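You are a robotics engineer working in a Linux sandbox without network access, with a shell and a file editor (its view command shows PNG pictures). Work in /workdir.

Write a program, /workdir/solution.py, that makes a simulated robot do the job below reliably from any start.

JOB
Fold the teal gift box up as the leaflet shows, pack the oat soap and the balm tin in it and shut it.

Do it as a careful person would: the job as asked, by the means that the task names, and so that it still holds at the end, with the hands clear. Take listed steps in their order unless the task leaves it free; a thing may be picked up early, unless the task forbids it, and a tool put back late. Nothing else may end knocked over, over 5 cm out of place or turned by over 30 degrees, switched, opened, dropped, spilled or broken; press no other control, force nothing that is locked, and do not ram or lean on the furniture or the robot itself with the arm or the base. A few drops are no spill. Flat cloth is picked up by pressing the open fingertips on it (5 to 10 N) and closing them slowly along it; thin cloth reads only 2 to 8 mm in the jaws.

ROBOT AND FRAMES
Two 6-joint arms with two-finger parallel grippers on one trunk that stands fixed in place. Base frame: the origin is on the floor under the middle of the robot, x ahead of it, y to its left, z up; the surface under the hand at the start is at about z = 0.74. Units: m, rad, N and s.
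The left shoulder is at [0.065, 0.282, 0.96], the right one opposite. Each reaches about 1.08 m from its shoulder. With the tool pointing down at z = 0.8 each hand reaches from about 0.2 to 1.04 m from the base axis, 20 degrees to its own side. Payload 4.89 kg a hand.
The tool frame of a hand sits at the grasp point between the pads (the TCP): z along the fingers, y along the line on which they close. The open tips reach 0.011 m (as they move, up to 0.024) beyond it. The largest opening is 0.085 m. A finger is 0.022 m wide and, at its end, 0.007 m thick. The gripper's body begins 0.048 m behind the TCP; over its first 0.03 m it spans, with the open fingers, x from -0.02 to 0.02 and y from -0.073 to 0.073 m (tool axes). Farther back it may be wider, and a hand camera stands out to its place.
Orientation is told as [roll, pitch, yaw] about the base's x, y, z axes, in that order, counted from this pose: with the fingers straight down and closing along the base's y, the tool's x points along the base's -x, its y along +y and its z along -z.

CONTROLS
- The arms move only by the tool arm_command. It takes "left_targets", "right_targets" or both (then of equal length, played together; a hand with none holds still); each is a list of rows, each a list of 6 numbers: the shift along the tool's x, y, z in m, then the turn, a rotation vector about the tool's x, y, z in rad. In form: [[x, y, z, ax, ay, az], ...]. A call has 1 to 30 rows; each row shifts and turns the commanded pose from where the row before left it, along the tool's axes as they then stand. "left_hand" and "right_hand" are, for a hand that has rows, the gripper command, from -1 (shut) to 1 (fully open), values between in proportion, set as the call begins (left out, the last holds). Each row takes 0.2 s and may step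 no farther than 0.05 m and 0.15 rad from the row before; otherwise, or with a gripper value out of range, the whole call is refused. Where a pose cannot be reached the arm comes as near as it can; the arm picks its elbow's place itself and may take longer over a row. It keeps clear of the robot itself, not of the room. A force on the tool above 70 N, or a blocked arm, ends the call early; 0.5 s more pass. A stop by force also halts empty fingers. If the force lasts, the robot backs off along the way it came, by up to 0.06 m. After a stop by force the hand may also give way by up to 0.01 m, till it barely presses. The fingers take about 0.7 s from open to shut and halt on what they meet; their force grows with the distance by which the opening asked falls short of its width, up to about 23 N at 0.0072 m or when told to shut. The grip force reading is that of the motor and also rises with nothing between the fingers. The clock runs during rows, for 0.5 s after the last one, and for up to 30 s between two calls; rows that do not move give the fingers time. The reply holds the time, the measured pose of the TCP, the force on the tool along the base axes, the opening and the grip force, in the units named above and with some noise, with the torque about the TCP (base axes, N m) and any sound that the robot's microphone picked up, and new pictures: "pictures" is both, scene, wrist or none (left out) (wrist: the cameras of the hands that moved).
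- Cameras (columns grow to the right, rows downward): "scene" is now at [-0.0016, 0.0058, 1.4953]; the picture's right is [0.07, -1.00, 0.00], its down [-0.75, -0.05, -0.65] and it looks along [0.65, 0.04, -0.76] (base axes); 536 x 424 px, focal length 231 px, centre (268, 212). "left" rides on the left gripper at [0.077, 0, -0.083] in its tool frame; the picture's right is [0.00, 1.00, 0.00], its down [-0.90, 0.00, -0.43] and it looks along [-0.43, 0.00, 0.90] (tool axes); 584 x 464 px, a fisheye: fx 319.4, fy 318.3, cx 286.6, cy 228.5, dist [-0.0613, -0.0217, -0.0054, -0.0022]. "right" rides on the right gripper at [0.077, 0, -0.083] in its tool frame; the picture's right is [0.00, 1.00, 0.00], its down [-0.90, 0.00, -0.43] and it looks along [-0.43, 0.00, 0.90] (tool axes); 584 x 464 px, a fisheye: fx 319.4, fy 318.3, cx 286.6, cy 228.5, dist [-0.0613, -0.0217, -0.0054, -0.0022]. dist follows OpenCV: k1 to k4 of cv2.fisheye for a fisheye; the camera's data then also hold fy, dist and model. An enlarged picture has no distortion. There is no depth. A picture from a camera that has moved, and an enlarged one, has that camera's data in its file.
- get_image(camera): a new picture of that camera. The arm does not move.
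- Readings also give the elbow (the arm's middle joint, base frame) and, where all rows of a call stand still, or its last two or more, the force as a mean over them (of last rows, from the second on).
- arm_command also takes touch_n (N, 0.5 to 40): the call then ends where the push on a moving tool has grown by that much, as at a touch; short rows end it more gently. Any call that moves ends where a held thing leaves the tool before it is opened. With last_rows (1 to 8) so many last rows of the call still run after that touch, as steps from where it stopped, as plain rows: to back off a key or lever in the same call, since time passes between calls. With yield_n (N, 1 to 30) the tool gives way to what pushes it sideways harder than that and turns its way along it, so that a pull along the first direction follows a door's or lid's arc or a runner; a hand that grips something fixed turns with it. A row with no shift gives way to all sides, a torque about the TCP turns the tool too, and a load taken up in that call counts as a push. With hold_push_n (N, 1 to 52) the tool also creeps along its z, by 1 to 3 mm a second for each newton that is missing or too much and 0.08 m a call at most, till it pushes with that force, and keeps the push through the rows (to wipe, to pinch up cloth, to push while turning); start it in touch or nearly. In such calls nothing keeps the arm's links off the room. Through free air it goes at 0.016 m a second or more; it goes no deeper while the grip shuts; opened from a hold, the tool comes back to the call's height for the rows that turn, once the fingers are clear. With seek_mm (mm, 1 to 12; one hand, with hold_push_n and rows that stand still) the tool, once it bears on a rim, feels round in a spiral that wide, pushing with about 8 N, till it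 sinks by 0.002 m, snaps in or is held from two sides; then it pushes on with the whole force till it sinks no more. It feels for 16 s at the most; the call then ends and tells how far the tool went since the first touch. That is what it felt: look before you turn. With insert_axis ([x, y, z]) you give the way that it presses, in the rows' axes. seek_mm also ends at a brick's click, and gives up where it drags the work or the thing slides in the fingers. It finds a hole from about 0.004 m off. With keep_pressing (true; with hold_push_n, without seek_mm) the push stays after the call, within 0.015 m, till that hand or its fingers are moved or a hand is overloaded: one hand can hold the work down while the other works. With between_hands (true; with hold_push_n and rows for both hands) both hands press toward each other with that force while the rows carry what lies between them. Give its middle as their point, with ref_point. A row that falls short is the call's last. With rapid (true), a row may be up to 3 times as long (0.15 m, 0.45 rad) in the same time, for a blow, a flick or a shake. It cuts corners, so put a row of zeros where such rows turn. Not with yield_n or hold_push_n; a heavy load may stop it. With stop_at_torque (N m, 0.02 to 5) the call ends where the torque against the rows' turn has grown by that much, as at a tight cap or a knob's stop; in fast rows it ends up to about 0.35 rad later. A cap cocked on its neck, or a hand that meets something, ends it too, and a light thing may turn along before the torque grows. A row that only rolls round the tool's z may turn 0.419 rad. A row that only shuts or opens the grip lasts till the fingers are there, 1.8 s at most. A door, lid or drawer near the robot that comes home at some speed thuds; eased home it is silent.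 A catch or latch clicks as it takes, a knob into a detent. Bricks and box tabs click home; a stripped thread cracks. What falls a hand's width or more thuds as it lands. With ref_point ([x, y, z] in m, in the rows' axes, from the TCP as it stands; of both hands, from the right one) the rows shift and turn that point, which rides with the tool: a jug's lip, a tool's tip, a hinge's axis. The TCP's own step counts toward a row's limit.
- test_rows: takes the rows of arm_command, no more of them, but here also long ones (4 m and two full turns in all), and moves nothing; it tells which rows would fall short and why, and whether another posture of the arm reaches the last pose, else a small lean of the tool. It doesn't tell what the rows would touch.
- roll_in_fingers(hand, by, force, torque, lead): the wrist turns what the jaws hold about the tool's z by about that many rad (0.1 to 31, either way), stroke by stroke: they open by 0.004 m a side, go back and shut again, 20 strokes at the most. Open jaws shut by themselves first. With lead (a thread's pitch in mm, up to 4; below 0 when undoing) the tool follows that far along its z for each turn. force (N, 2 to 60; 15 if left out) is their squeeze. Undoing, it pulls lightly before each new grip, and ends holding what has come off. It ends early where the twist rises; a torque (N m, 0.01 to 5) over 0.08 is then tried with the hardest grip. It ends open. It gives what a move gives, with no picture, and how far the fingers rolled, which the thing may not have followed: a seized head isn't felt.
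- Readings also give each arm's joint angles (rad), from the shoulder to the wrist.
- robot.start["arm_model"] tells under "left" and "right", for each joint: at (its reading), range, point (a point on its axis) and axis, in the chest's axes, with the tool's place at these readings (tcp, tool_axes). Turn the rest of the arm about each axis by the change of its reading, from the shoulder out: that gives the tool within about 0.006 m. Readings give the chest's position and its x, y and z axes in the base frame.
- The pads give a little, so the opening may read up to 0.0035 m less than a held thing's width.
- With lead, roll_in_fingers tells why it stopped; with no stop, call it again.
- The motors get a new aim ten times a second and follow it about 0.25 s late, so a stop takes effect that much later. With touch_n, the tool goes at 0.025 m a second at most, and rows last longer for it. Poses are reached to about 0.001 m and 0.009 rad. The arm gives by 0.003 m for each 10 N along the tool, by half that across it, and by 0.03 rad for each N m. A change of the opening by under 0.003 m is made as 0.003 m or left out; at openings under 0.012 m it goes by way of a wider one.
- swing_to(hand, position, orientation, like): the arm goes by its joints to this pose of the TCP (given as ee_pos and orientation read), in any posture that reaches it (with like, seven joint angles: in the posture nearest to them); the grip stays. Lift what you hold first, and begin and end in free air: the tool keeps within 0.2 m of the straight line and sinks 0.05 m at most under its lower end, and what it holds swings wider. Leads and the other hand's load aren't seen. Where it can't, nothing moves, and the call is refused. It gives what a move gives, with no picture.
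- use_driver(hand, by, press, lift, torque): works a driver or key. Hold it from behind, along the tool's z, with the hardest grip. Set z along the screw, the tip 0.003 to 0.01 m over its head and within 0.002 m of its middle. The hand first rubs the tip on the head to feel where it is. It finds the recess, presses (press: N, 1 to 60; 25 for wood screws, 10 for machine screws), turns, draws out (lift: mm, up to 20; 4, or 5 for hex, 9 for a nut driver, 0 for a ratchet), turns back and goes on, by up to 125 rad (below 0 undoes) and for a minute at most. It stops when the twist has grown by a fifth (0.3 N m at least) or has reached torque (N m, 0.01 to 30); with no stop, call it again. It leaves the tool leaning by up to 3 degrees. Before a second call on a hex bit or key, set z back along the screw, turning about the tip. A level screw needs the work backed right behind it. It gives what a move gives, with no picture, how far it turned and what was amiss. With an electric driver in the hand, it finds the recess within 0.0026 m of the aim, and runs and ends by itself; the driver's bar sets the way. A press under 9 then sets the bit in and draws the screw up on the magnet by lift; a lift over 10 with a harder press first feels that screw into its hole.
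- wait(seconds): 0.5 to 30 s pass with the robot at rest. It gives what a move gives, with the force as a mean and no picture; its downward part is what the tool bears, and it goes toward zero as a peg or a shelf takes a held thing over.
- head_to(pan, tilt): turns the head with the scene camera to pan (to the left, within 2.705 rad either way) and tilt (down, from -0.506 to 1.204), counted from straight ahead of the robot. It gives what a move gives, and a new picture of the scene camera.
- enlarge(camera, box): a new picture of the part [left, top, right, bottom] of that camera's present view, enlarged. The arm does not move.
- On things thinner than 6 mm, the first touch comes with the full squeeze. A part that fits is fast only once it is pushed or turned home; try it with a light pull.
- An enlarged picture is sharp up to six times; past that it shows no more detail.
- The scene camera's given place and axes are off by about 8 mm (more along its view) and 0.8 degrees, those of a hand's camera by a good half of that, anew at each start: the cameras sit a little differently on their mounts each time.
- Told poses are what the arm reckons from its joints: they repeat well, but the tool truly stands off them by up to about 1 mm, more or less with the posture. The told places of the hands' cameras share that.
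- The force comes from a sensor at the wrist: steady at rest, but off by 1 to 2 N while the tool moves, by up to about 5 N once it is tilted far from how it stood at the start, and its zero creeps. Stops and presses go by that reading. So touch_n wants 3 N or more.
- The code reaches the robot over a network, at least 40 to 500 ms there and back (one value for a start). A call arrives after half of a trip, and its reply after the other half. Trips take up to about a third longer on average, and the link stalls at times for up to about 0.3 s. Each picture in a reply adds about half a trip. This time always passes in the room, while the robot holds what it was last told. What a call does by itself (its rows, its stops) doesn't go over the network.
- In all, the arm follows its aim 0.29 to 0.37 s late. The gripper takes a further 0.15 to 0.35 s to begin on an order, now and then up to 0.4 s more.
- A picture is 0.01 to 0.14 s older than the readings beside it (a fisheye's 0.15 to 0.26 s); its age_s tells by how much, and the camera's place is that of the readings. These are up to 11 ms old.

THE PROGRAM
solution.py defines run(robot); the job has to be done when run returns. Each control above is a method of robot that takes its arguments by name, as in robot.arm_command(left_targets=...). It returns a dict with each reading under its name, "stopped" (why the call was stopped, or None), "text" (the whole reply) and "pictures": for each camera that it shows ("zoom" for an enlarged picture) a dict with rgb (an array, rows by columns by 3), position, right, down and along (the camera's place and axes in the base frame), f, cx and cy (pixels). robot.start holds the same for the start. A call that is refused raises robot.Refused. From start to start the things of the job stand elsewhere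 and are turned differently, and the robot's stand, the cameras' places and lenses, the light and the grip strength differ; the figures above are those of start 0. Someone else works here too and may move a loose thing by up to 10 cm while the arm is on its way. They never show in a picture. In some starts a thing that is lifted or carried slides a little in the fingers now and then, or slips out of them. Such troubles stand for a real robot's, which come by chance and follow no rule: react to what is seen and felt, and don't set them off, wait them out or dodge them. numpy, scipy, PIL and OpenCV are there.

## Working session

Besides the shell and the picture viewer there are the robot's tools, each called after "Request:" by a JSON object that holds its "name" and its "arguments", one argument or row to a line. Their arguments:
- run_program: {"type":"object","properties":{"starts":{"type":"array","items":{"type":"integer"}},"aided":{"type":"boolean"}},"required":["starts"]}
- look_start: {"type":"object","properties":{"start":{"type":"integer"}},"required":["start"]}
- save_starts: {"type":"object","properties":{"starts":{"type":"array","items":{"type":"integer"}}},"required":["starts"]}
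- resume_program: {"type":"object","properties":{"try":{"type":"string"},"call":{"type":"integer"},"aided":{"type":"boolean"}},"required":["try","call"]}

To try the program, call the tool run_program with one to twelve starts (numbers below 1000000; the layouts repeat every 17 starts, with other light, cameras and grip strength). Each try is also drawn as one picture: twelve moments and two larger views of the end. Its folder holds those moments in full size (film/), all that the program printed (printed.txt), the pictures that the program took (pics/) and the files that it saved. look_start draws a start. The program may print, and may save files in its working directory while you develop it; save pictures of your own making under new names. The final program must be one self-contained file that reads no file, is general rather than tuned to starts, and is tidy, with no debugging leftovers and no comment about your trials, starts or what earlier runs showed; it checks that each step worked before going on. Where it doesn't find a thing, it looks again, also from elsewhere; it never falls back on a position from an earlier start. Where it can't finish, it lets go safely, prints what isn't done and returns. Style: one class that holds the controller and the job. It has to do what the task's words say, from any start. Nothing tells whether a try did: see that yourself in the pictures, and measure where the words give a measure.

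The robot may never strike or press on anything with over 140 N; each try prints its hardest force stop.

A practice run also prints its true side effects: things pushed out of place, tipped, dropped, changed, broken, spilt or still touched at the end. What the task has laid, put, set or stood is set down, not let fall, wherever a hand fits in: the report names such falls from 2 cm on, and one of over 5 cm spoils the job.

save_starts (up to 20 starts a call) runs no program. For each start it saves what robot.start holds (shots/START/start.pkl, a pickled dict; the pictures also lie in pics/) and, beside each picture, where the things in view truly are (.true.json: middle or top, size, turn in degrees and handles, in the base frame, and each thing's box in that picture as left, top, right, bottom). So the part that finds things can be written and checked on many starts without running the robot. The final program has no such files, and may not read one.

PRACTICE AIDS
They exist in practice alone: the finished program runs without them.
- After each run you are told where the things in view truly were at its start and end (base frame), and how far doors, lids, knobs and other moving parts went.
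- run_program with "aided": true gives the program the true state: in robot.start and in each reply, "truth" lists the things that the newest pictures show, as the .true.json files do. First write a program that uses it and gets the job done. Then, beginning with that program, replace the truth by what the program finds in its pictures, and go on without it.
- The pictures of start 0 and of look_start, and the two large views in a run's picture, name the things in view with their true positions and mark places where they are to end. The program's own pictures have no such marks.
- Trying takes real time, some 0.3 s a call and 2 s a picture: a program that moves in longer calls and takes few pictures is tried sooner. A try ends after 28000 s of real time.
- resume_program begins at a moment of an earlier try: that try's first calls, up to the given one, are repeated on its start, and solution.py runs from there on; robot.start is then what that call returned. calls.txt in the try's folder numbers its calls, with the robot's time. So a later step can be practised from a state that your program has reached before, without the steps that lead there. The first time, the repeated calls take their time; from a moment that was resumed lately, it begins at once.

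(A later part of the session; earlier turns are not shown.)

```bash
cd /workdir/dev; sed -n 800,1192p main.py
```

```text
    def bring(self, goal, gap, twist):
        if not self.is_at(goal, gap, twist):
            self.attempt('moving the blank', lambda: self.drag(goal), lambda: self.is_at(goal, gap, twist), tries=10)

    @staticmethod
    def on_front_wall(level=0, x=45, height=5.5):
        lean = turn(X, 2)
        return at_tip(vec(x, -54, level) + lean @ Z * height, lean @ tool(0, 15, 0), CARD)

    def pinch_front_wall(self, side, goal=WORK_PLACE, press=6, **where):
        """Takes the front wall between the fingers, carries the box to its place and presses it down."""
        pose = self.on_front_wall(**where)
        self.approach(side, shifted(pose, 70, -25, 175), shifted(pose, z=85), width=40)
        self.check_still()
        self.move(side, pose, step=20)
        self.pinching = side
        self.grip(side, 0)
        if not 1 < self.opening(side) < 6:
            raise Trouble('the front wall is not between the fingers')
        if not self.is_at(goal, 12, 3):
            self.move(side, shifted(pose, z=3), step=3)
            places = self.places_toward(goal)
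            self.go(side, [self.to_base(side, shifted(pose, z=3), place) for place in places])
            self.box = places[-1]
        self.move(side, shifted(pose, z=-press), step=3)

    def free_front_wall(self, side):
        pose = self.to_frame(side, self.measured(side), self.box)
        self.move(side, pose)
        self.pinching = None
        self.grip(side, 24)
        self.park(side, shifted(pose, z=85), shifted(pose, 70, -25, 175))

    def carry(self, side, goal):
        def act():
            self.pinch_front_wall(side, goal, press=0)
            self.free_front_wall(side)

        if not self.is_at(goal, 16, 4):
            self.attempt('moving the box', act, lambda: self.is_at(goal, 16, 4))

    # Folding

    def lift_back_wall(self, side):
        """With the lid's wing over the table's edge, lifts it from below so that the back wall's crease gives."""
        def under_wing(angle, lean):
            return at_pad(on_wall(100, 54, Y, 145, angle), turn(Y, np.interp(angle, (5, 50), (2, 15))) @ tool(0, lean, 90), 85, Y)

        self.press_down({-side: at_tip((30, 18, CARD + 4), tool(-90, 22, -50))}, 7)
        arc = [under_wing(*stage) for stage in ((-8, 42), (5, 38), (20, 32), (35, 28), (50, 24), (65, 20), (80, 18), (92, 18))]
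        self.approach(side, shifted(arc[0], y=70, z=110), shifted(arc[0], y=70, z=-2), width=85)
        self.move(side, *arc, step=20)
        self.wait(3)
        self.move(side, *arc[-2:1:-1], step=30)
        self.park(side, shifted(arc[2], 60, -15), shifted(arc[2], 60, -15, 120))
        self.lift_off(-side)
        self.folds['back wall'] = 46

    def fold_front_wall(self, side):
        """Lifts the front wall where it overhangs and presses it far over, so that it springs back to upright."""
        def pushing(point, lean):
            return at_pad(point, tool(180, lean, -90), 14, Y)

        self.press_down({-side: at_tip((-25, 28, CARD + 2), tool(0, 15, 90))}, 8)
        arc = [pushing(on_wall(x, -54, -Y, radius, angle), lean) for angle, x, radius, lean in (
            (0, -76, 48, 40), (20, -76, 48, 40), (40, -70, 48, 38), (60, -58, 47, 35), (80, -46, 46, 30),
            (100, -34, 46, 30), (120, -25, 46, 30), (135, -25, 46, 30), (151, -25, 46, 30))]
        self.approach(side, pushing((-80, -145, 110), 40), pushing((-80, -145, -18), 40), width=0)
        self.move(side, pushing((-76, -102, -18), 40), *arc, step=20)
        self.wait(12)
        self.move(side, *arc[-2:2:-1], step=25)
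        self.park(side, shifted(arc[3], y=-40, z=80))
        self.lift_off(-side)
        self.folds['front wall'] = 85

    @staticmethod
    def behind_wall(angle, x=100, radius=143):
        """The shut fingers push the back wall at this angle, by the lid's wing unless told otherwise."""
        c, s = cos_sin(angle)
        axes = tool(0, np.interp(angle, (128, 157), (20, 12)), np.interp(angle, (45, 110, 128), (0, 35, 55)))
        return touching(on_wall(x, 54, Y, radius, angle), axes, vec(0, s, -c))

    def reach_behind_wing(self, side, pose):
        self.approach(side, shifted(pose, 110, -40, 60), shifted(pose, 80, 12), shifted(pose, y=12), width=0)

    def fold_back_wall(self):
        """Swings the back wall over by the lid's wing, then slides down to the wall itself and presses it far over."""
        self.press_down({LEFT: at_tip((185, 0, CARD + 2), tool(0, 10, 0), 80)}, 9, 80)
        over = [self.behind_wall(angle) for angle in np.linspace(self.folds['back wall'] - 12, 128, 9)]
        press = [self.behind_wall(128, 60, 105)] + [self.behind_wall(angle, 20, 50) for angle in (128, 142, 157)]
        back = [press[2], self.behind_wall(135, 60, 105)] + [self.behind_wall(angle) for angle in (130, 115, 100, 88, 76)]
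        self.reach_behind_wing(RIGHT, over[0])
        self.move(RIGHT, *over, *press, step=18)
        self.wait(11)
        self.move(RIGHT, *back, step=18)
        self.park(RIGHT, shifted(back[-1], 90, 10))
        self.lift_off(LEFT)
        self.folds['back wall'] = 86

    @staticmethod
    def sweep(crease_x, radius, crease_y, level, wall, final):
        """Poses that swing an ear or a wing inward about its upright crease, well past square.

        `wall` is 1 at the back and -1 at the front; `crease_y` and `level` are functions of the angle.
        """
        poses = []
        for angle in (-25, 0, 20, 40, 60, 80, 100, 116, 132, final):
            c, s = cos_sin(angle)
            bearing = np.interp(angle, (0, 90, 145), (40, -30, -75))
            lean = np.interp(angle, (30, 90, 145), (46, 34, 26))
            axes = tool(bearing, lean, bearing) if wall > 0 else tool(-20, 8, 0)
            normal = vec(s, wall * c, 0)
            point = vec(crease_x + radius * c, wall * (crease_y(angle) - radius * s), level(angle))
            poses.append(touching(point + normal * CARD / 2, axes, normal, level(angle)))
        return poses

    def swing_in(self, side, poses, *way_in):
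        self.approach(side, *(shifted(poses[0], *offset) for offset in way_in), width=0)
        self.move(side, *poses, step=20)
        self.wait(10)
        self.move(side, *poses[-2:3:-1], drawn_back(poses[4], 70))

    def fold_ears(self, side):
        back, front = (f'{HAND[side]} {wall} ear' for wall in ('back', 'front'))
        self.pinch_front_wall(-side)
        if self.folds[back] < EAR_FOLDED:
            poses = self.sweep(90, 38, lambda _: 55, lambda angle: np.interp(angle, (0, 100, 146), (9, 11, 8)), 1, 146)
            self.swing_in(side, poses, (90, 0, 90), (45, 0, 20))
            self.folds[back] = 85
        if self.folds[front] < EAR_FOLDED:
            self.swing_in(side, self.sweep(90, 38, lambda _: 56.5, lambda _: 33, -1, 146), (70, 0, 90), (0, 0, 60))
            self.folds[front] = 85
        self.park(side)
        self.free_front_wall(-side)

    def nudge_back_wall(self, side):
        """Pushes the back wall a little past upright, so that it comes to rest square."""
        arc = [self.behind_wall(angle) for angle in (74, 84, 94, 104)]
        self.reach_behind_wing(side, arc[0])
        self.move(side, *arc, step=12)
        self.move(side, *arc[-2::-1], step=8)
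        self.move(side, shifted(arc[0], 110, 10))

    def roll_side(self, side):
        """Raises a side wall over the ears, rolls its inner wall down and presses the tabs into their slots."""
        def axes(lean):
            return tool(-90, lean, 0)

        def inner_finger(point, lean, width=0):
            """The back of the finger that is nearer to the box is at the point."""
            return at_pad(point + axes(lean)[:, 1] * np.sign(axes(lean)[0, 1]) * 7, axes(lean), width, -X)

        def raising(angle, radius, lean, width=0):
            return inner_finger(on_wall(93.3, -3, X, radius, angle), lean, width)

        def outer_finger(level, lean, width=50, x=95.3):
            return at_pad((x, -3, level), axes(lean), width, X)

        def astride(lean, width, level=9):
            return at_pad((95.3, -3, level + 38), axes(lean), width, X, depth=38)

        hand = HAND[side]
        self.clicks = 0
        self.pinch_front_wall(-side)
        if not any(self.folds[f'{other} outer wall'] > 70 for other in HAND.values()):
            self.nudge_back_wall(side)
        rolling = [outer_finger(*stage) for stage in ((56, 46), (54, 38), (51, 30), (48, 20), (43, 12), (38, 5), (32, 2))]
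        if self.folds[f'{hand} outer wall'] > 70:
            self.approach(side, outer_finger(110, 2), width=50)
            self.move(side, rolling[-1], step=15)
        elif self.folds[f'{hand} outer wall'] > 20:
            self.approach(side, outer_finger(110, 55, x=230), outer_finger(35, 55, x=200), width=50)
            self.move(side, outer_finger(32, 55, x=150), outer_finger(42, 52, x=125), outer_finger(48, 48, x=108),
                      outer_finger(50, 44), *rolling[2:], step=15)
        else:
            self.approach(side, inner_finger(vec(250, -3, 110), 40), inner_finger(vec(250, -3, 12), 40), width=0)
            (point, grip), tilt, pivot = self.on_front_wall(), turn(Y, 6), X * 93
            self.move(-side, (pivot + tilt @ (point - pivot) + 3 * Z, tilt @ grip), step=4)
            self.move(side, inner_finger(vec(210, -3, 12), 40), step=15)
            self.move(-side, self.on_front_wall(), self.on_front_wall(-6), step=3)
            self.move(side, *(raising(*stage) for stage in ((15, 116, 40), (30, 114, 42), (45, 113, 46), (60, 112, 50))), step=25)
            self.move(side, *[raising(60, 112, 50, 50)] * 3, raising(75, 110, 50, 50), raising(90, 110, 50, 50), width=50, step=15)
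            over = [inner_finger(on_wall(91.8, -3, X, 45, angle) + 63 * Z, 50, 50) for angle in (105, 120)]
            self.move(side, *over, *rolling, step=15)
        self.move(side, *[astride(0, 44, 30)] * 2, astride(-4, 42, 22), astride(-8, 42, 10), width=42, step=8)
        self.move(side, astride(-8, 36), astride(-8, 32), astride(-8, 30), width=30)
        self.move(side, astride(-8, 24), astride(-8, 15), astride(-8, 15), astride(-4, 12), astride(0, 10),
                  astride(0, 10, 5), astride(0, 10, 3), width=0)
        self.grip(side, 30)
        above = at_tip((90, -3, 82), axes(0))
        self.move(side, shifted(self.here(side), z=80))
        self.approach(side, *[above] * 3, width=0)
        self.move(side, shifted(above, z=-20), step=4)
        self.park(side, above, shifted(above, x=100, z=60))
        self.free_front_wall(-side)
        self.folds.update({f'{hand} outer wall': 90, f'{hand} wall top': 82, f'{hand} inner wall': 97})

    # Packing and shutting

    def packed_place(self, item):
        """Where the item lies in the box, in the box frame, or None."""
        if self.spot(item, self.box_view(), self.box[:2], 80):
            place = relative(self.box, self.items[item])
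            if abs(place[0]) < 80 and abs(place[1]) < 50:
                return place
        return None

    def pack(self, item):
        """Sets an item down in the box: the first toward its hand's side, the second in the room left."""
        def holding(x, y, level, lean=0):
            width = ITEM_WIDTH[item]
            return at_tip((x, y, level + width / 2 * abs(cos_sin(lean)[1])), turn(Y, lean) @ tool(-90, 15, -90), width)

        side, pose = self.take(item)
        x, lean, final_x, final_lean = (18, 0, 42, -18) if item == SOAP else (25, -6, 27, -6)
        half = 1 if item == SOAP else -side * np.sign(relative(self.box, self.items[SOAP])[0])
        self.move(side, shifted(pose, z=9), frame=self.table, step=20)
        self.approach(side, holding(210, -30, 16))
        self.check_still()
        self.move(side, holding(170, -30, 84), holding(half * x, -10, 84), holding(half * x, 6, 55, half * lean),
                  holding(half * x, 6, 24, half * lean), step=30)
        self.move(side, holding(half * x, 6, 9.5, half * lean), touch_n=4)
        self.carrying = None
        self.grip(side, ITEM_WIDTH[item] + 6)
        self.move(side, holding(half * x, 6, 9.5, half * lean), step=5)
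        pushed = holding(half * (final_x + 2), 6, 9.5, half * final_lean)
        self.move(side, pushed, step=6, spin=4.5)
        self.move(side, drawn_back(shifted(pushed, x=half), 40), holding(half * x, -22, 110), step=25)
        self.park(side, holding(200, -50, 130))

    def fold_wing(self, side):
        self.pinch_front_wall(-side, x=25, height=28)
        poses = self.sweep(82, 41, lambda angle: np.interp(angle, (-25, 0, 20, 90, 150), (54, 53, 48, 53, 57)),
                           lambda _: 104, 1, 152)
        self.swing_in(side, poses, (90, -60, 50), (70, 0, 20))
        self.park(side)
        self.free_front_wall(-side)
        self.folds[f'{HAND[side]} wing'] = 88

    def crease_flap(self):
        """Pinches the tuck flap and bends it forward, while the other hand holds a side wall down."""
        def pinch(lid, flap):
            axes = turn(X, lid + flap) @ tool(0)
            return at_tip(flap_crease(0, lid) - axes[:, 2] * 12, axes, CARD)

        self.press_down({LEFT: at_pad((91, -36, 66.5), tool(-90, 38, 0), 30, -X)}, 4, 30)
        upright = pinch(1, max(self.folds['flap'] - 1, 0))
        self.approach(RIGHT, shifted(upright, 150, -30, 80), drawn_back(upright, 70), width=40)
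        self.move(RIGHT, upright, step=20)
        self.grip(RIGHT, 0)
        if not 1 < self.opening(RIGHT) < 6:
            raise Trouble('the flap is not between the fingers')
        self.move(RIGHT, *(pinch(1 - 6 * share, 81 * share) for share in np.linspace(.1, 1, 10) if 81 * share > self.folds['flap']))
        self.wait(8)
        self.move(RIGHT, *(pinch(0, flap) for flap in (72, 64, 56, 50)))
        self.grip(RIGHT, 30)
        clear = drawn_back(pinch(0, 50), 65)
        self.park(RIGHT, clear, shifted(clear, x=160))
        self.lift_off(LEFT)
        self.folds['flap'] = 46

    def shut_lid(self):
        """Takes lid and flap in the open jaws, steers the flap in behind the front wall and presses the lid home."""
        x, width = -25, 44

        def axes(lean):
            return turn(X, lean) @ tool(0)

        def on_flap(flap, radius):
            point = flap_crease(x, 0) + turn(X, flap) @ vec(0, CARD / 2, radius)
            return at_pad(point + turn(X, -5) @ Y * 7 * (flap < 85), axes(-5), width, -Y)

        def over_corner(lid, flap, lean):
            top, across = turn(X, lid) @ Y, turn(X, lean) @ Y
            _, face, along = turn(X, lid + flap).T
            radius = (CARD / 2 - top @ (CARD / 2 * face + width * across)) / (top @ along)
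            return at_pad(flap_crease(x, lid) + CARD / 2 * face + radius * along, axes(lean), width, -Y)

        def on_lid(lid, lean):
            point = flap_crease(x, lid) + turn(X, lid) @ vec(0, CARD / 2, -40)
            return at_pad(point - turn(X, lean) @ Y * 7 * (lid - lean > 90), axes(lean), width, Y)

        backstop = touching((45, 55.5, 38), tool(-80, 58, 22), Y)
        behind = shifted(backstop, y=25)
        self.approach(LEFT, shifted(behind, 130, -20, 70), shifted(behind, 90, 0, 20), width=0)
        self.check_still()
        self.move(LEFT, behind)
        self.move(LEFT, backstop, step=8)
        poses = [on_flap(*stage) for stage in ((45, 47), (70, 42), (85, 41))]
        poses += [over_corner(*stage) for stage in (
            (0, 100, -5), (10, 104, -5), (20, 107, -3), (30, 110, 2), (40, 114, 10), (50, 118, 19), (58, 118, 27), (65, 118, 34))]
        poses += [on_lid(*stage) for stage in ((66, 20), (68, 8), (71, -3), (76, -10))]
        self.approach(RIGHT, shifted(poses[0], 170, -20, 50), shifted(poses[0], 0, -10, 45), shifted(poses[0], z=15), width=width)
        self.move(RIGHT, *poses, step=12)
        self.move(RIGHT, on_lid(83, -10), on_lid(90, -10), shifted(on_lid(90, -10), z=-3), step=6)
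        self.move(LEFT, behind)
        self.park(LEFT, drawn_back(behind, 120))
        self.lift_off(RIGHT)
        self.wait(5)
        self.folds.update({'lid': 90, 'flap': 90})

    # The job

    def recover(self, trouble):
        print(f'Trying again: {trouble}')
        self.withdraw()

    def attempt(self, what, act, done, *creases, tries=4):
        """Repeats a step till the pictures show that it is done; the named creases are measured afresh."""
        for _ in range(tries):
            try:
                act()
            except Trouble as trouble:
                self.recover(trouble)
            self.survey(*creases)
            if done():
                return
        raise Unfinished(f'{what} failed')

    def fold(self, act, least):
        """Repeats a step till each of the creases stands at its least angle."""
        self.attempt('folding the ' + ' and '.join(least), act,
                     lambda: all(self.folds[crease] >= angle for crease, angle in least.items()), *least)

    def get_ready(self):
        self.look_round()
        self.calibrate()
        for item in ITEM_WIDTH:
            self.set_aside(item)
        self.survey()
        side = RIGHT if relative(self.table, self.box)[2] < 0 else LEFT
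        self.bring(vec(-side * BALANCE[1], 110, -side * 90), 35, 10)
        self.calibrate()

    def raise_walls(self):
        side = RIGHT if relative(self.table, self.box)[2] < 0 else LEFT
        overhanging = vec(-side * BALANCE[1], 46, -side * 90)

        def fold_front_wall():
            self.bring(overhanging, 12, 3)
            self.fold_front_wall(-side)

        def lift_back_wall():
            self.carry(side, overhanging)
            self.lift_back_wall(side)

        def fold_back_wall():
            self.carry(side, WORK_PLACE)
            self.fold_back_wall()

        self.fold(fold_front_wall, {'front wall': 78})
        self.fold(lift_back_wall, {'back wall': 25})
        self.fold(fold_back_wall, {'back wall': 78})

    def fold_all_ears(self):
        for side, hand in HAND.items():
            self.fold(lambda: self.fold_ears(side), {f'{hand} back ear': EAR_FOLDED, f'{hand} front ear': EAR_FOLDED})

    def roll_sides(self):
        for side in (LEFT, RIGHT):
            creases = [f'{HAND[side]} {name}' for name in ('outer wall', 'wall top', 'inner wall')]
            self.attempt(f'locking the {HAND[side]} wall', lambda: self.roll_side(side),
                         lambda: self.clicks and self.folds[creases[0]] > 80, *creases)

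    def pack_items(self):
        for item in ITEM_WIDTH:
            self.attempt(f'packing the {item}', lambda: self.pack(item), lambda: self.packed_place(item) is not None)

    def shut_box(self):
        for side, hand in HAND.items():
            self.fold(lambda: self.fold_wing(side), {f'{hand} wing': 76})
        self.fold(self.crease_flap, {'flap': 30})
        self.fold(self.shut_lid, {'lid': 85})

    def run(self):
        steps = [('finding the things', self.get_ready), ('the front and back walls', self.raise_walls),
                 ('the ears', self.fold_all_ears), ('the side walls', self.roll_sides),
                 ('packing', self.pack_items), ('shutting the lid', self.shut_box)]
        try:
            while steps:
                steps[0][1]()
                steps.pop(0)
            print('The box is folded, packed and shut.')
        except (Trouble, Unfinished, self.robot.Refused) as why:
            print(f'Stopped, as {why}. Not done: ' + ', '.join(name for name, _ in steps) + '.')
            try:
                self.withdraw()
            except (Trouble, self.robot.Refused) as trouble:
                print(f'The hands are not clear: {trouble}')


def run(robot):
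    GiftBoxJob(robot).run()
```

```bash
cd /workdir/dev; cat wrap.py mk.py lg.sh ed.py; cat rp.py bias.py
```

```text
# ---------------- dev wrapper
import json, sys, time
def _f(v, n=0): return '(' + ','.join(f'{x:.{n}f}' for x in v) + ')'
def _short(n):
    m = {'front wall': 'FW', 'back wall': 'BW', 'flap': 'TF', 'lid': 'lid', 'base': 'base'}
    if n in m: return m[n]
    a = n.split(); return a[0][0].upper() + ('LW' if a[1] == 'wing' else (a[1][0] + a[2][0]).upper())
class Dev(GiftBoxJob):
    TRUST = False; FILM = (); FULL = False
    def __init__(s, robot):
        s.n = 0; s.truth = {}; s.seen = set(); s.out = open('log.txt', 'w'); s.data = open('data.jsonl', 'w'); s.said = set()
        super().__init__(robot); s.note(robot.start)
    def log(s, *a): print(f'[{s.n} {s.reading["clock"]:.0f}s]', *a, file=s.out, flush=True)
    def note(s, r):
        if r.get('truth'):
            s.seen = {t['name'] for t in r['truth']}; s.truth.update({t['name']: t for t in r['truth']})
        for k, v in r.items():
            if not k.startswith(('left', 'right', 'chest', 'head', 'truth', 'text', 'pictures', 'clock', 'stopped', 'arm_model', 'hardest', 'stops so', 'taken')) and 'times;' not in k:
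                s.log('!', k, str(v)[:100])
    def call(s, control, **k):
        s.n += 1; r = super().call(control, **k); s.note(r); return r
    def drive(s, paths, *a, **k):
        fr = sys._getframe(1)
        while fr.f_code.co_name in ('move', 'park', 'grip', 'go', 'approach', 'drive'): fr = fr.f_back
        try: return super().drive(paths, *a, **k)
        finally:
            for side, poses in paths.items():
                p, R = s.measured(side); fm = s.box if s.box is not None else s.table; B = turn(Z, fm[2])
                s.log(f'{fr.f_code.co_name}:{fr.f_lineno}', HAND[side][0].upper(), _f(B.T @ (p - vec(*fm[:2], s.height))), 'err', _f(B.T @ (p - poses[-1][0]), 1), 'F', _f(B.T @ vec(*s.reading[HAND[side] + '_contact_force'])), f'w{s.opening(side):.1f}', str(s.reading['stopped'] or '')[:90])
            if fr.f_code.co_name in s.FILM:
                s.box_view(); s.log('   film', s.true_text())
    def true_state(s):
        b = s.truth.get('teal gift box')
        if not b: return None
        place = vec(b['centre'][0] * 1000, b['centre'][1] * 1000, b['yaw'])
        for k in ('inner wall', 'outer wall'):
            l, r = (f'teal gift box {h} {k}' for h in ('left', 'right'))
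            if l in s.seen and r in s.seen and (k == 'outer wall' or abs(s.truth[l]['now']) + abs(s.truth[r]['now']) < 2):
                v = vec(*s.truth[r]['pivot']) - s.truth[l]['pivot']; place[2] = np.degrees(np.arctan2(v[1], v[0])); break
        folds = {}
        for n in PANELS:
            t = 'teal gift box ' + n.replace('wing', 'lid wing').replace('flap', 'tuck flap')
            if t in s.seen: folds[n] = s.truth[t]['now']
        return place, folds
    def true_text(s):
        t = s.true_state()
        return '' if not t else _f(relative(s.box, t[0]), 1) + f" t{s.truth['teal gift box']['tilt']} " + ' '.join(f'{_short(n)}={a:.0f}' for n, a in t[1].items() if abs(a) > 2.5)
    def state(s):
        return dict(n=s.n, box=s.box.tolist(), folds=s.folds, table=s.table.tolist(), height=s.height, err={k: v.tolist() for k, v in s.camera_error.items()},
                    items={k: v.tolist() for k, v in s.items.items()}, aim={k: [v[0].tolist(), v[1].tolist()] for k, v in s.aim.items()}, parked=list(s.parked),
                    scene={k: np.array(v).tolist() for k, v in s.scene.items() if k != 'rgb'})
    def restore(s, d):
        s.n = d['n']; s.box = vec(*d['box']); s.folds = d['folds']; s.table = vec(*d['table']); s.height = d['height']; s.camera_error = {k: vec(*v) for k, v in d['err'].items()}
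        s.items = {k: vec(*v) for k, v in d['items'].items()}; s.aim = {int(k): (vec(*v[0]), np.array(v[1])) for k, v in d['aim'].items()}; s.parked = set(d['parked'])
        s.scene = dict(d['scene'], rgb=np.zeros((424, 536, 3)))
    def survey(s, *creases):
        before = s.state(); t0 = time.process_time()
        try: super().survey(*creases)
        except Unfinished:
            s.log('SURVEY FAILED')
            if not (s.TRUST and s.true_state()): raise
        finally:
            t = s.true_state()
            text = ' '.join(f'{_short(n)}={a:.0f}' + (f'/{t[1][n]:.0f}' if t and n in t[1] else '') for n, a in s.folds.items() if a or t and abs(t[1].get(n, 0)) > 4)
            s.log('SURVEY', _f(relative(s.table, s.box), 1), _f(relative(t[0], s.box), 1) if t else '', text, f'agree {s.last_agreement:.0f} cpu {time.process_time() - t0:.1f}')
            if s.TRUST and t and s.camera_error['scene'].any():
                d = relative(t[0], s.box)
                if np.hypot(*d[:2]) > 3 or abs(d[2]) > 1.2: s.box = t[0]
                s.folds.update({n: (a if abs(a) > 6 else 0.0) for n, a in t[1].items() if abs(a - s.folds[n]) > 4})
            print(json.dumps(dict(kind='survey', before=before, creases=creases, after=s.state(), true=t and [t[0].tolist(), t[1]])), file=s.data, flush=True)
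    last_agreement = 0; agreements = []
    def agreement(s, shot, reach=3):
        a = super().agreement(shot, reach)
        if reach == 3: s.last_agreement = a; s.agreements.append(a)
        return a
    def best_match(s, *a):
        r = super().best_match(*a); s.score = r[0]; return r
    def spot(s, item, shot, centre, reach):
        ok = super().spot(item, shot, centre, reach); t = s.truth.get(item) if item in s.seen else None
        tp = t and vec(t['centre'][0] * 1000, t['centre'][1] * 1000, t['yaw'])
        s.log('SPOT', item, shot['camera'], f'{s.score:.2f}', _f(s.items[item]) if ok else '-', 'err ' + _f((s.items[item] - tp)[:2], 1) + f' {wrap(s.items[item][2] - tp[2], 180):.0f}' if ok and t else '')
        print(json.dumps(dict(kind='spot', n=s.n, item=item, camera=shot['camera'], centre=list(centre), reach=reach, height=s.height, err=s.camera_error[shot['camera']].tolist(), true=t and tp.tolist())), file=s.data, flush=True)
        return ok
    def feel_table(s):
        super().feel_table(); s.log('TABLE', _f(s.table, 1), f'{s.height:.1f}')
    def calibrate(s):
        try: super().calibrate()
        finally: s.log('CALIB', _f(s.agreements[-5:]), *(k + _f(v, 1) for k, v in s.camera_error.items()), s.true_text())
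    def recover(s, trouble):
        s.log('TROUBLE', trouble); super().recover(trouble)
"""mk.py 'code' [run call]: main + wrapper + a run() whose body is the code (j = job); 'final' copies main.py"""
import sys,glob,json
main=open('/workdir/dev/main.py').read()
if sys.argv[1]=='final': open('/workdir/solution.py','w').write(main); sys.exit()
pre=''
if len(sys.argv)>2:
    run=glob.glob(f'/workdir/runs/{sys.argv[2]}*')[0]
    S=[d['after'] for d in map(json.loads,open(run+'/data.jsonl')) if d['kind']=='survey']
    st=[d for d in S if d['n']==int(sys.argv[3])][-1]
    pre=f"    robot.start.setdefault('pictures', {{}}).setdefault('scene', None)\n    for k in ('left_ee_pos', 'right_ee_pos', 'left_orientation', 'right_orientation'): robot.start.setdefault(k, [0, 0, 0])\n    robot.start.setdefault('clock', 0)\n    j = Dev(robot); j.restore({st!r})\n"
else: pre='    j = Dev(robot)\n'
open('/workdir/solution.py','w').write(main+open('/workdir/dev/wrap.py').read()+'\n\ndef run(robot):\n    import traceback\n    try: body(robot)\n    except Exception: print(traceback.format_exc(limit=-2))\n\ndef body(robot):\n'+pre+''.join('    '+l+'\n' for l in sys.argv[1].split('\n')))
#!/bin/bash
# lg.sh run-prefix : key lines of log
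for d in /workdir/runs/$1*; do echo "== $d"; grep -E "SURVEY|SPOT|TABLE|CALIB|TROUBLE|!" $d/log.txt | cut -c1-${2:-190} | sed 's/SURVEY //; s/ cpu.*//'; done
def edit(*pairs, path='/workdir/dev/main.py'):
    s=open(path).read()
    for a,b in zip(pairs[::2],pairs[1::2]):
        assert s.count(a)==1,(s.count(a),a[:80])
        s=s.replace(a,b)
    open(path,'w').write(s)
def method(name,text,path='/workdir/dev/main.py'):
    import re
    s=open(path).read()
    m=re.search(r'(    @staticmethod\n)?    def '+name+r'\(.*?\n(?=\n    (def |@|# )|\n\ndef )',s,re.S); assert m,name
    s=s[:m.start()]+(text.strip('\n')+'\n' if text else '')+s[m.end()+(0 if text else 1):]
    open(path,'w').write(s)
"""offline replay of surveys / spots"""
import glob, json, sys, numpy as np, cv2, importlib
import main as M
from main import *
from vis import load
exec(open('wrap.py').read())
def pics(run):
    calls=[int(l.split()[0]) for l in open(run+'/calls.txt') if l.split()[-1] in('head_to','enlarge','get_image')]
    files=[f for f in sorted(glob.glob(run+'/pics/*.png')) if '/000_' not in f and f.split('/')[-1][0].isdigit()]
    return dict(zip(calls[-len(files):],files))
def records(prefixes,kind):
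    for p in prefixes:
        for run in sorted(glob.glob(f'/workdir/runs/{p}*')):
            try: P=pics(run); L=[json.loads(l) for l in open(run+'/data.jsonl')]
            except FileNotFoundError: continue
            for d in L:
                if d['kind']==kind: yield run.split('/')[-1],P,d
class Off(GiftBoxJob):
    def __init__(s,st=None):
        s.camera_error={k:np.zeros(6) for k in('scene','left','right')}; s.items={}; s.height=740.; s.folds=dict.fromkeys(PANELS,0.)
        if st: Dev.restore(s,st)
    def shot(s,f):
        c=load(f); cam=f.split('_')[-1][:-4].replace('zoom','scene'); return s.picture(cam,{'pictures':{cam:c}})
    def box_view(s): return s.cur
    def table_view(s): raise Unfinished('wide')
    def wait(s,t): pass
def overlay(j,shot,scale=2,crop=True):
    im=cv2.resize(shot['rgb'],None,fx=scale,fy=scale,interpolation=cv2.INTER_CUBIC)[...,::-1].copy()
    sm,px,nr,off=j.find_edges(shot,3); p=j.project(shot,j.outline(shot,sm)[0])
    for a,o in zip(p,off): cv2.circle(im,tuple(np.int32((a+.5)*scale)),1,(0,0,255) if np.isnan(o) else (0,255,255) if abs(o)>1.2 else (255,255,255),-1)
    lo=np.maximum(np.int32(p.min(0)*scale)-25,0); hi=np.int32(p.max(0)*scale)+25
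    return im[lo[1]:hi[1],lo[0]:hi[0]] if crop else im
def tile(ims,cols,out='/workdir/s.png'):
    h=max(i.shape[0] for i in ims); w=max(i.shape[1] for i in ims); W=np.zeros((h*((len(ims)+cols-1)//cols),w*cols,3),np.uint8)
    for k,i in enumerate(ims): W[k//cols*h:k//cols*h+i.shape[0],k%cols*w:k%cols*w+i.shape[1]]=i
    cv2.imwrite(out,W)
def replay(run,P,d):
    j=Off(d['before']); j.cur=j.shot(P[min(k for k in P if k>d['before']['n'])]); ok=True
    try: j.survey(*d['creases'])
    except Unfinished: ok=False
    return j,ok
def line(run,d,j,ok,lim=4):
    t=d['true']; tf=t[1]
    txt=' '.join(f'{"*" if n in d["creases"] else ""}{_short(n)}={a:.0f}/{tf[n]:.0f}' for n,a in j.folds.items() if n in tf and (abs(a-tf[n])>lim*(1 if n in d['creases'] else 3)))
    return f"{run} {d['after']['n']} {'' if ok else 'FAIL'} {_f(relative(vec(*t[0]),j.box),1)} {txt} a{j.agreement(j.cur):.0f}/{len(j.visible_samples(j.cur))}"
if __name__=='__main__':
    ims=[]; want=[a for a in sys.argv[1:] if ':' in a]
    for run,P,d in records([a.split(':')[0] for a in sys.argv[1:2]] if not want else sorted({a.split(':')[0] for a in want}),'survey'):
        if want and not any(run.startswith(a.split(':')[0]) and int(a.split(':')[1])==d['after']['n'] for a in want): continue
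        j,ok=replay(run,P,d); print(line(run,d,j,ok))
        if want: ims.append(overlay(j,j.cur,1.5))
    if ims: tile(ims,min(len(ims),2 if len(ims)<5 else 3))
from rp import *
from rp import _short,_f
G={}
for run,P,d in records(sys.argv[1].split(','),'survey'):
    if not any(d['before']['err']['scene']) or not d['true']: continue
    j=Off(d['after']); shot=j.shot(P[max(k for k in P if k<=d['after']['n'])]); j.box=vec(*d['true'][0]); j.folds.update({k:(v if abs(v)>3 else 0.) for k,v in d['true'][1].items()})
    if j.folds['back wall']<70: continue
    sm,px,nr,off=j.find_edges(shot,6); mm=np.linalg.norm(j.placed(j.box,0*Z)-shot['eye'])/shot['f']; names=list(PANELS)
    for s_,o,n in zip(sm,off,nr):
        nm=_short(names[SAMPLE_PANEL[s_]]); out=SAMPLE_OUT[s_].copy()
        if nm[0] in 'LR' and nm!='lid': out[0]*= -1 if nm[0]=='L' else 1; nm=nm[1:]
        elif abs(out[0])>.7: out[0]=1
        k=(nm,('+x' if out[0]>0 else '-x') if abs(out[0])>.7 else '+y' if out[1]>0 else '-y','crease' if SAMPLE_CREASE[s_]>=0 else 'cut')
        G.setdefault(k,[]).append(o*mm)
for k,v in sorted(G.items()):
    v=np.array(v)
    if len(v)>150: print(*k,len(v),'found %.2f'%np.isfinite(v).mean(),'out-offset q25/50/75',np.nanpercentile(v,[25,50,75]).round(1))
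```

```bash
cd /workdir/dev; ./lg.sh 047 150 | cut -c1-170 | head -130
```

```text
== /workdir/runs/047_start1
[2 1s] SPOT oat soap scene 0.80 (727,260,96) err (-3.0,-13.0) -1
[2 1s] SPOT balm tin scene 0.86 (661,-328,0) err (7.0,-9.0) 64
[15 41s] TABLE (580.0,-0.2,-90.0) 739.7
[33 68s] CALIB (194,181,197,206,200) scene(-5.1,-0.1,-11.6,-0.1,-0.4,0.5) left(-1.7,-0.5,-1.8,0.1,-0.1,0.0) right(2.3,-4.2,3.9,-0.2,0.5,-0.1) (-0.4,-1
[36 72s] SPOT oat soap left 0.74 (729,271,96) err (-1.0,-2.0) -1
[45 87s] SPOT oat soap left 0.76 (720,376,96) err (-1.0,-1.2) 0
[49 92s] SPOT balm tin right 0.91 (654,-319,0) err (0.0,0.0) 64
[58 105s] SPOT balm tin right 0.91 (665,-380,0) err (-0.1,-0.2) 63
[60 107s] (37.5,199.6,-173.3) (0.4,1.4,-0.0)  agree 201
[69 119s] (37.6,162.4,-173.3) (0.4,1.6,0.2)  agree 173
[78 134s] (-17.1,150.3,-139.6) (1.2,0.0,0.4)  agree 192
[87 150s] (-59.0,122.4,-102.1) (1.8,-0.4,-0.2)  agree 178
[96 162s] (-53.5,114.3,-92.0) (0.8,-0.2,0.0)  agree 167
[112 184s] CALIB (178,226,176,224,247) scene(-3.0,-2.2,-14.8,-0.2,-0.5,0.2) left(-1.8,-2.6,-1.6,-0.1,-0.1,-0.2) right(3.1,-3.3,3.8,-0.1,0.3,-0.3) (-1.
[121 199s] (-52.5,46.8,-91.2) (1.3,-0.2,0.3)  agree 126
[135 238s] (-50.9,46.9,-90.1) (1.2,0.3,0.5) FW=85/86 RFE=0/-8 LFE=0/-8 agree 121
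[149 271s] (-50.7,47.3,-90.0) (1.8,0.5,0.6) FW=84/86 BW=41/41 RFE=-8/-8 LFE=-9/-8 agree 152
[162 298s] (-1.8,74.4,0.6) (0.4,-1.6,0.4) FW=87 BW=40 RFE=-8/-8 LFE=-8/-8 agree 244
[177 343s] (-1.8,71.4,-0.6) (0.4,-0.6,0.5) FW=86 BW=87 RFE=-9/-8 RBE=0/-11 LFE=-8/-8 LBE=0/-11 agree 259
[198 407s] (-3.4,70.8,-0.3) (-0.2,-1.3,0.4) FW=87 BW=81 RFE=87/86 RBE=85/84 LFE=-8/-8 LBE=-13/-11 agree 308
[219 471s] (-4.1,71.7,0.2) (0.2,-2.3,0.4) FW=87 BW=82 RFE=88/86 RBE=85/84 LFE=82/87 LBE=85/85 agree 294
[246 527s] ! heard click, click
[251 536s] (-4.2,73.2,1.2) (0.0,0.1,0.6) FW=87 BW=89 RFE=81/86 RBE=85/84 LFE=92/90 LBE=91/90 LOW=89/90 LWT=90/80 LIW=97/99 agree 250
[273 578s] ! heard click, click
[278 587s] (-5.0,75.7,1.7) (0.2,0.7,0.4) FW=88 BW=90 RFE=97/90 RBE=79/90 ROW=89/90 RWT=92/81 RIW=97/98 LFE=93/90 LBE=92/90 LOW=89/90 LWT=82/80 
[281 592s] SPOT oat soap left 0.76 (720,377,96) err (-1.0,-0.2) 0
[296 618s] (-7.2,75.8,1.6) (0.0,0.8,0.7) FW=88 BW=90 RFE=90/90 RBE=97/90 ROW=89/90 RWT=83/81 RIW=96/98 LFE=94/90 LBE=96/90 LOW=89/90 LWT=84/80 
[297 618s] SPOT oat soap scene 0.58 (664,45,0) err (0.8,-1.0) 3
[300 621s] SPOT balm tin right 0.91 (665,-379,0) err (-0.1,0.8) 63
[315 644s] (-7.2,75.7,1.6) (-0.0,0.6,0.7) FW=89 BW=90 RFE=94/90 RBE=96/90 ROW=89/90 RWT=83/81 RIW=96/98 LFE=96/90 LBE=96/90 LOW=89/90 LWT=86/80
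[316 644s] SPOT balm tin scene 0.79 (668,-19,0) err (4.6,-1.0) 60
[332 690s] (-8.5,76.6,2.2) (-0.3,0.6,0.6) FW=88 BW=89 RFE=91/90 RBE=95/90 ROW=89/90 RWT=84/81 RIW=95/98 RLW=92/88 LFE=90/90 LBE=95/90 LOW=89/90
[348 737s] (-7.5,77.6,2.7) (-0.2,0.6,0.5) FW=88 BW=89 RFE=93/90 RBE=95/90 ROW=89/90 RWT=85/81 RIW=94/98 RLW=88/88 LFE=92/90 LBE=90/90 LOW=89/90
[365 778s] (-7.3,81.0,3.0) (-0.1,-0.1,0.5) FW=89 BW=91 TF=53 RFE=93/90 RBE=84/90 ROW=89/90 RWT=87/81 RIW=103/98 RLW=88/88 LFE=92/90 LBE=90/90 L
[380 814s] (-6.7,75.0,3.6) (-0.5,-0.1,0.5) FW=89 BW=92 lid=90 TF=87 RFE=94/90 RBE=92/90 ROW=89/90 RWT=77/81 RIW=104/98 RLW=88/89 LFE=92/90 LBE=
== /workdir/runs/047_start16
[2 1s] SPOT oat soap scene 0.81 (580,101,136) err (4.0,2.0) 0
[2 1s] SPOT balm tin scene 0.88 (643,-394,0) err (6.0,0.0) -87
[14 33s] TABLE (429.9,-0.4,-90.0) 740.2
[32 60s] CALIB (252,160,184,119,175) scene(5.8,-2.7,6.7,-0.2,-0.1,0.3) left(-1.4,10.9,-6.8,0.0,-0.0,0.8) right(3.3,0.6,-1.9,0.3,-0.4,0.5) (-0.5,0.5,0.
[35 65s] SPOT oat soap left 0.62 (579,96,136) err (3.0,-3.0) 0
[44 81s] SPOT oat soap left 0.73 (575,377,134) err (2.9,-2.4) -2
[48 87s] SPOT balm tin right 0.92 (638,-394,0) err (1.0,0.0) -87
[57 101s] SPOT balm tin right 0.92 (637,-440,0) err (2.9,-0.4) -87
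[59 104s] (134.3,198.0,32.8) (0.5,-0.4,-0.2)  agree 256
[68 122s] (131.5,58.6,31.7) (0.2,0.5,-0.3)  agree 242
[77 140s] (58.3,100.9,76.0) (0.9,-0.5,-0.1)  agree 187
[86 154s] (48.5,108.6,87.0) (1.5,-0.8,-0.0)  agree 189
[102 178s] CALIB (193,224,247,225,178) scene(5.6,-11.8,2.9,-0.7,-0.1,0.2) left(-2.8,10.0,-6.6,-0.1,0.2,0.7) right(2.7,0.8,-2.0,0.3,-0.3,0.4) (-1.3,0.9
[111 193s] (52.6,45.5,90.9) (1.4,-1.0,-0.3)  agree 200
[125 232s] (51.3,45.5,90.0) (1.4,-0.7,-0.0) FW=84/85 RFE=0/-7 LFE=0/-7 agree 221
[139 264s] (51.3,45.9,90.0) (1.8,-0.7,0.0) FW=84/85 BW=41/41 RFE=-7/-7 LFE=-8/-7 agree 286
[152 292s] (-1.4,75.1,0.1) (1.0,1.0,-0.3) FW=86 BW=39 RFE=-6/-7 LFE=-7/-7 agree 252
[167 338s] (-1.0,73.4,-0.6) (1.4,1.3,-0.1) FW=86 BW=88 RFE=-7/-7 RBE=0/-13 LFE=-7/-7 LBE=0/-13 agree 256
[188 405s] (-1.2,77.2,-0.4) (1.2,2.1,-0.1) FW=86 BW=83 RFE=87/87 RBE=84/84 LFE=-7/-7 LBE=-12/-13 agree 282
[209 472s] (-1.6,79.0,-0.4) (0.8,0.9,-0.0) FW=87 BW=81 RFE=87/87 RBE=84/84 LFE=87/87 LBE=92/87 agree 287
[236 532s] ! heard click, click
[241 541s] (-0.8,81.8,0.0) (1.6,1.7,0.0) FW=88 BW=88 RFE=88/87 RBE=85/84 LFE=91/90 LBE=90/90 LOW=88/90 LWT=91/82 LIW=93/98 agree 244
[264 588s] ! heard click, click
[269 598s] (-1.4,85.8,-0.4) (1.0,2.7,-0.4) FW=89 BW=90 RFE=86/90 RBE=84/90 ROW=89/90 RWT=89/81 RIW=98/98 LFE=93/90 LBE=90/90 LOW=89/90 LWT=83/8
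[272 604s] SPOT oat soap left 0.73 (574,377,136) err (1.9,-2.4) 0
[287 629s] (-2.0,86.2,-0.4) (1.4,3.1,-0.1) FW=89 BW=90 RFE=86/90 RBE=89/90 ROW=89/90 RWT=83/81 RIW=100/98 LFE=93/90 LBE=91/90 LOW=89/90 LWT=85/
[288 629s] SPOT oat soap scene 0.57 (528,42,-2) err (6.0,-1.0) 3
[291 634s] SPOT balm tin right 0.92 (636,-440,0) err (1.9,-0.4) -87
[306 659s] (-2.1,85.9,-0.4) (1.3,2.8,-0.1) FW=89 BW=90 RFE=87/90 RBE=88/90 ROW=89/90 RWT=83/81 RIW=101/98 LFE=91/90 LBE=90/90 LOW=89/90 LWT=88/
[307 659s] SPOT balm tin scene 0.85 (522,-23,0) err (5.0,-1.0) -87
[323 706s] (-1.9,84.0,-0.1) (1.5,-0.1,-0.1) FW=91 BW=88 RFE=87/90 RBE=89/90 ROW=89/90 RWT=83/81 RIW=101/98 RLW=93/89 LFE=90/90 LBE=90/90 LOW=89
[339 754s] (-2.5,86.6,-0.4) (0.9,1.5,-0.1) FW=90 BW=88 RFE=90/90 RBE=88/90 ROW=89/90 RWT=82/81 RIW=102/98 RLW=89/89 LFE=90/90 LBE=90/90 LOW=89/
[356 795s] (-2.5,88.5,-0.1) (1.9,0.4,-0.1) FW=92 BW=90 TF=46 RFE=89/90 RBE=89/90 ROW=90/90 RWT=82/81 RIW=102/98 RLW=89/89 LFE=90/90 LBE=89/90 L
[371 832s] (-3.2,84.9,0.0) (1.2,2.8,-0.3) FW=89 BW=91 lid=91 TF=89 RFE=89/90 RBE=92/90 ROW=89/90 RWT=72/81 RIW=99/98 RLW=89/89 LFE=90/90 LBE=88
== /workdir/runs/047_start9
[2 1s] SPOT oat soap scene 0.76 (714,390,68) err (1.0,1.0) 0
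[2 1s] SPOT balm tin scene 0.90 (631,-295,0) err (3.0,-11.0) -88
[14 37s] TABLE (480.3,0.1,-90.0) 739.9
[32 66s] CALIB (264,202,219,178,216) scene(0.3,-11.7,13.4,-0.5,-0.3,0.1) left(2.8,3.0,2.7,-0.4,0.3,-0.0) right(2.1,-1.6,0.8,0.2,0.2,0.2) (0.7,0.2,0.1)
[35 70s] SPOT balm tin right 0.92 (630,-283,0) err (2.0,1.0) -88
[44 86s] SPOT balm tin right 0.92 (626,-380,0) err (3.1,1.0) -87
[46 88s] (-87.4,251.2,-66.6) (-0.6,-0.1,-0.1)  agree 271
[55 106s] (-89.5,86.4,-68.1) (-0.9,-0.2,-0.1)  agree 215
[64 121s] (-48.7,108.0,-88.4) (-1.4,-0.7,-0.4)  agree 208
[80 146s] CALIB (198,225,176,198,234) scene(5.2,-15.3,12.6,-0.8,-0.6,-0.1) left(3.5,2.4,2.5,-0.4,0.2,-0.2) right(2.8,-1.6,1.1,0.3,0.1,-0.1) (0.6,0.6,0
[89 162s] (-52.4,45.9,-90.6) (-0.2,-0.5,0.2)  agree 192
[103 202s] (-50.8,46.5,-89.7) (-0.8,0.1,0.3) FW=84/85 RFE=0/-7 LFE=0/-7 agree 170
[117 234s] (-50.9,46.7,-89.8) (-1.1,0.0,0.2) FW=84/85 BW=41/41 RFE=-7/-7 LFE=-7/-7 agree 264
[130 263s] (1.3,76.7,0.0) (0.2,1.0,0.4) FW=86 BW=39 RFE=-6/-7 LFE=-6/-7 agree 242
[145 310s] (1.2,73.6,-0.8) (0.1,1.9,0.4) FW=86 BW=86 RFE=-7/-7 RBE=0/-9 LFE=-6/-7 LBE=0/-9 agree 271
[166 378s] (0.6,77.4,-0.3) (-0.5,0.7,0.2) FW=87 BW=81 RFE=88/88 RBE=85/84 LFE=-6/-7 LBE=-10/-9 agree 300
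[187 446s] (0.4,79.2,0.3) (-0.7,0.5,0.4) FW=87 BW=81 RFE=88/88 RBE=85/84 LFE=79/87 LBE=87/86 agree 308
[214 506s] ! heard click, click
[219 516s] (0.3,79.8,0.8) (0.3,1.1,0.4) FW=90 BW=88 RFE=89/88 RBE=85/84 LFE=85/90 LBE=87/90 LOW=89/90 LWT=94/81 LIW=94/98 agree 226
[242 565s] ! heard click, click
[247 575s] (-0.6,82.1,0.9) (0.4,3.4,0.5) FW=89 BW=90 RFE=86/90 RBE=81/90 ROW=89/90 RWT=91/81 RIW=98/98 LFE=92/90 LBE=95/90 LOW=89/90 LWT=84/81 
[250 582s] SPOT oat soap left 0.78 (713,389,70) err (0.0,0.0) 2
[265 610s] (-2.0,82.0,0.8) (-0.0,3.3,0.5) FW=89 BW=90 RFE=86/90 RBE=96/90 ROW=89/90 RWT=82/81 RIW=97/98 LFE=91/90 LBE=103/90 LOW=89/90 LWT=85/8
[266 610s] SPOT oat soap scene 0.52 (572,43,-2) err (6.0,0.0) 3
[269 614s] SPOT balm tin right 0.92 (626,-380,0) err (3.1,1.0) -87
[284 640s] (-2.0,81.8,0.9) (-0.0,3.1,0.6) FW=89 BW=90 RFE=86/90 RBE=97/90 ROW=89/90 RWT=82/81 RIW=96/98 LFE=95/90 LBE=92/90 LOW=89/90 LWT=87/81
[285 640s] SPOT balm tin scene 0.81 (568,-24,0) err (5.0,0.0) -88
[301 688s] (-1.6,82.3,0.7) (-0.6,2.6,0.3) FW=89 BW=89 RFE=86/90 RBE=96/90 ROW=89/90 RWT=82/81 RIW=97/98 RLW=93/89 LFE=95/90 LBE=92/90 LOW=89/90
[317 737s] (-1.7,86.5,1.0) (0.2,2.8,0.4) FW=89 BW=89 RFE=86/90 RBE=96/90 ROW=89/90 RWT=82/81 RIW=96/98 RLW=93/89 LFE=92/90 LBE=91/90 LOW=89/90 
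[334 780s] (-2.7,91.5,2.6) (-1.7,1.9,0.8) FW=79 BW=92 TF=47 RFE=82/90 RBE=89/90 ROW=88/90 RWT=84/81 RIW=95/98 RLW=94/89 LFE=94/90 LBE=91/90 LOW
[349 818s] (-1.4,87.9,3.7) (-0.3,2.2,0.3) FW=78 BW=91 lid=91 TF=87 RFE=91/90 RBE=91/90 ROW=88/90 RWT=86/81 RIW=94/98 RLW=89/89 LFE=81/90 LBE=91
```

```bash
cd /workdir/dev; nproc; time python3 bias.py 045,047
```

```text
2
BE +x cut 310 found 0.92 out-offset q25/50/75 [-1.   0.   0.5]
BE +y cut 494 found 0.98 out-offset q25/50/75 [0. 1. 2.]
BE -x crease 322 found 0.93 out-offset q25/50/75 [-0.4  0.5  1.6]
BE -y cut 450 found 0.90 out-offset q25/50/75 [-1.  0.  1.]
BW +x crease 299 found 0.98 out-offset q25/50/75 [-2.  -1.   0.8]
BW +y crease 164 found 0.31 out-offset q25/50/75 [1.9 2.3 2.6]
BW +y cut 171 found 0.77 out-offset q25/50/75 [0.4 1.5 2.3]
BW -y crease 2103 found 0.86 out-offset q25/50/75 [-2.  -1.5 -1. ]
FE +x cut 344 found 0.92 out-offset q25/50/75 [-0.5  0.5  1.3]
FE +y cut 284 found 0.84 out-offset q25/50/75 [-1.5 -1.   0. ]
FE -x crease 1246 found 0.78 out-offset q25/50/75 [0.8 2.5 3.4]
FE -y cut 622 found 0.76 out-offset q25/50/75 [-0.5  0.   1. ]
FW +x crease 1157 found 0.83 out-offset q25/50/75 [0.  1.  1.8]
FW +x cut 208 found 0.37 out-offset q25/50/75 [-0.8  0.2  1.5]
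FW +y crease 2340 found 0.96 out-offset q25/50/75 [-2.3 -1.7 -0.9]
FW -y cut 2340 found 0.93 out-offset q25/50/75 [0.  1.  1.9]
IW +x cut 1735 found 0.92 out-offset q25/50/75 [0.  0.5 1.3]
IW +y cut 1425 found 0.90 out-offset q25/50/75 [-1.1  0.4  1. ]
IW -x crease 1665 found 0.99 out-offset q25/50/75 [0.  0.4 0.8]
IW -y cut 715 found 0.80 out-offset q25/50/75 [-0.5  0.5  1. ]
LW +x cut 1631 found 0.96 out-offset q25/50/75 [-1.1 -0.4  0.5]
LW +y cut 1359 found 0.96 out-offset q25/50/75 [-0.4  0.5  1.5]
LW -x crease 672 found 0.78 out-offset q25/50/75 [-0.4  1.1  2.1]
LW -y cut 671 found 0.91 out-offset q25/50/75 [-1.5 -0.7  0. ]
OW +x crease 1632 found 0.92 out-offset q25/50/75 [2.3 2.7 3.1]
OW +x cut 201 found 0.66 out-offset q25/50/75 [0.4 1.5 2.6]
OW +y cut 558 found 0.86 out-offset q25/50/75 [0.  0.5 1.3]
OW -y cut 1460 found 0.78 out-offset q25/50/75 [-0.7  0.   0.5]
TF +x cut 1320 found 0.88 out-offset q25/50/75 [-1.1  0.   0.7]
TF +y cut 1734 found 0.97 out-offset q25/50/75 [0.  0.9 1.9]
TF -y crease 304 found 0.89 out-offset q25/50/75 [0.3 1.  2. ]
WT +x crease 1673 found 0.99 out-offset q25/50/75 [1.1 1.5 2. ]
WT -x crease 1633 found 0.99 out-offset q25/50/75 [0.4 0.8 1.2]
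base +x crease 227 found 0.59 out-offset q25/50/75 [-0.7  0.   0.7]
base +y crease 2055 found 0.86 out-offset q25/50/75 [-0.9 -0.4  0. ]
base -y crease 2288 found 0.98 out-offset q25/50/75 [-0.5  0.   0.5]
lid +x crease 672 found 0.91 out-offset q25/50/75 [-0.7  0.3  1.1]
lid +x cut 207 found 0.73 out-offset q25/50/75 [0.  1.  1.9]
lid +y crease 195 found 0.91 out-offset q25/50/75 [-2.1 -1.3  0. ]
lid -y crease 164 found 1.00 out-offset q25/50/75 [0.7 1.2 2.1]
real	0m1.714s
user	0m1.643s
sys	0m0.134s
```

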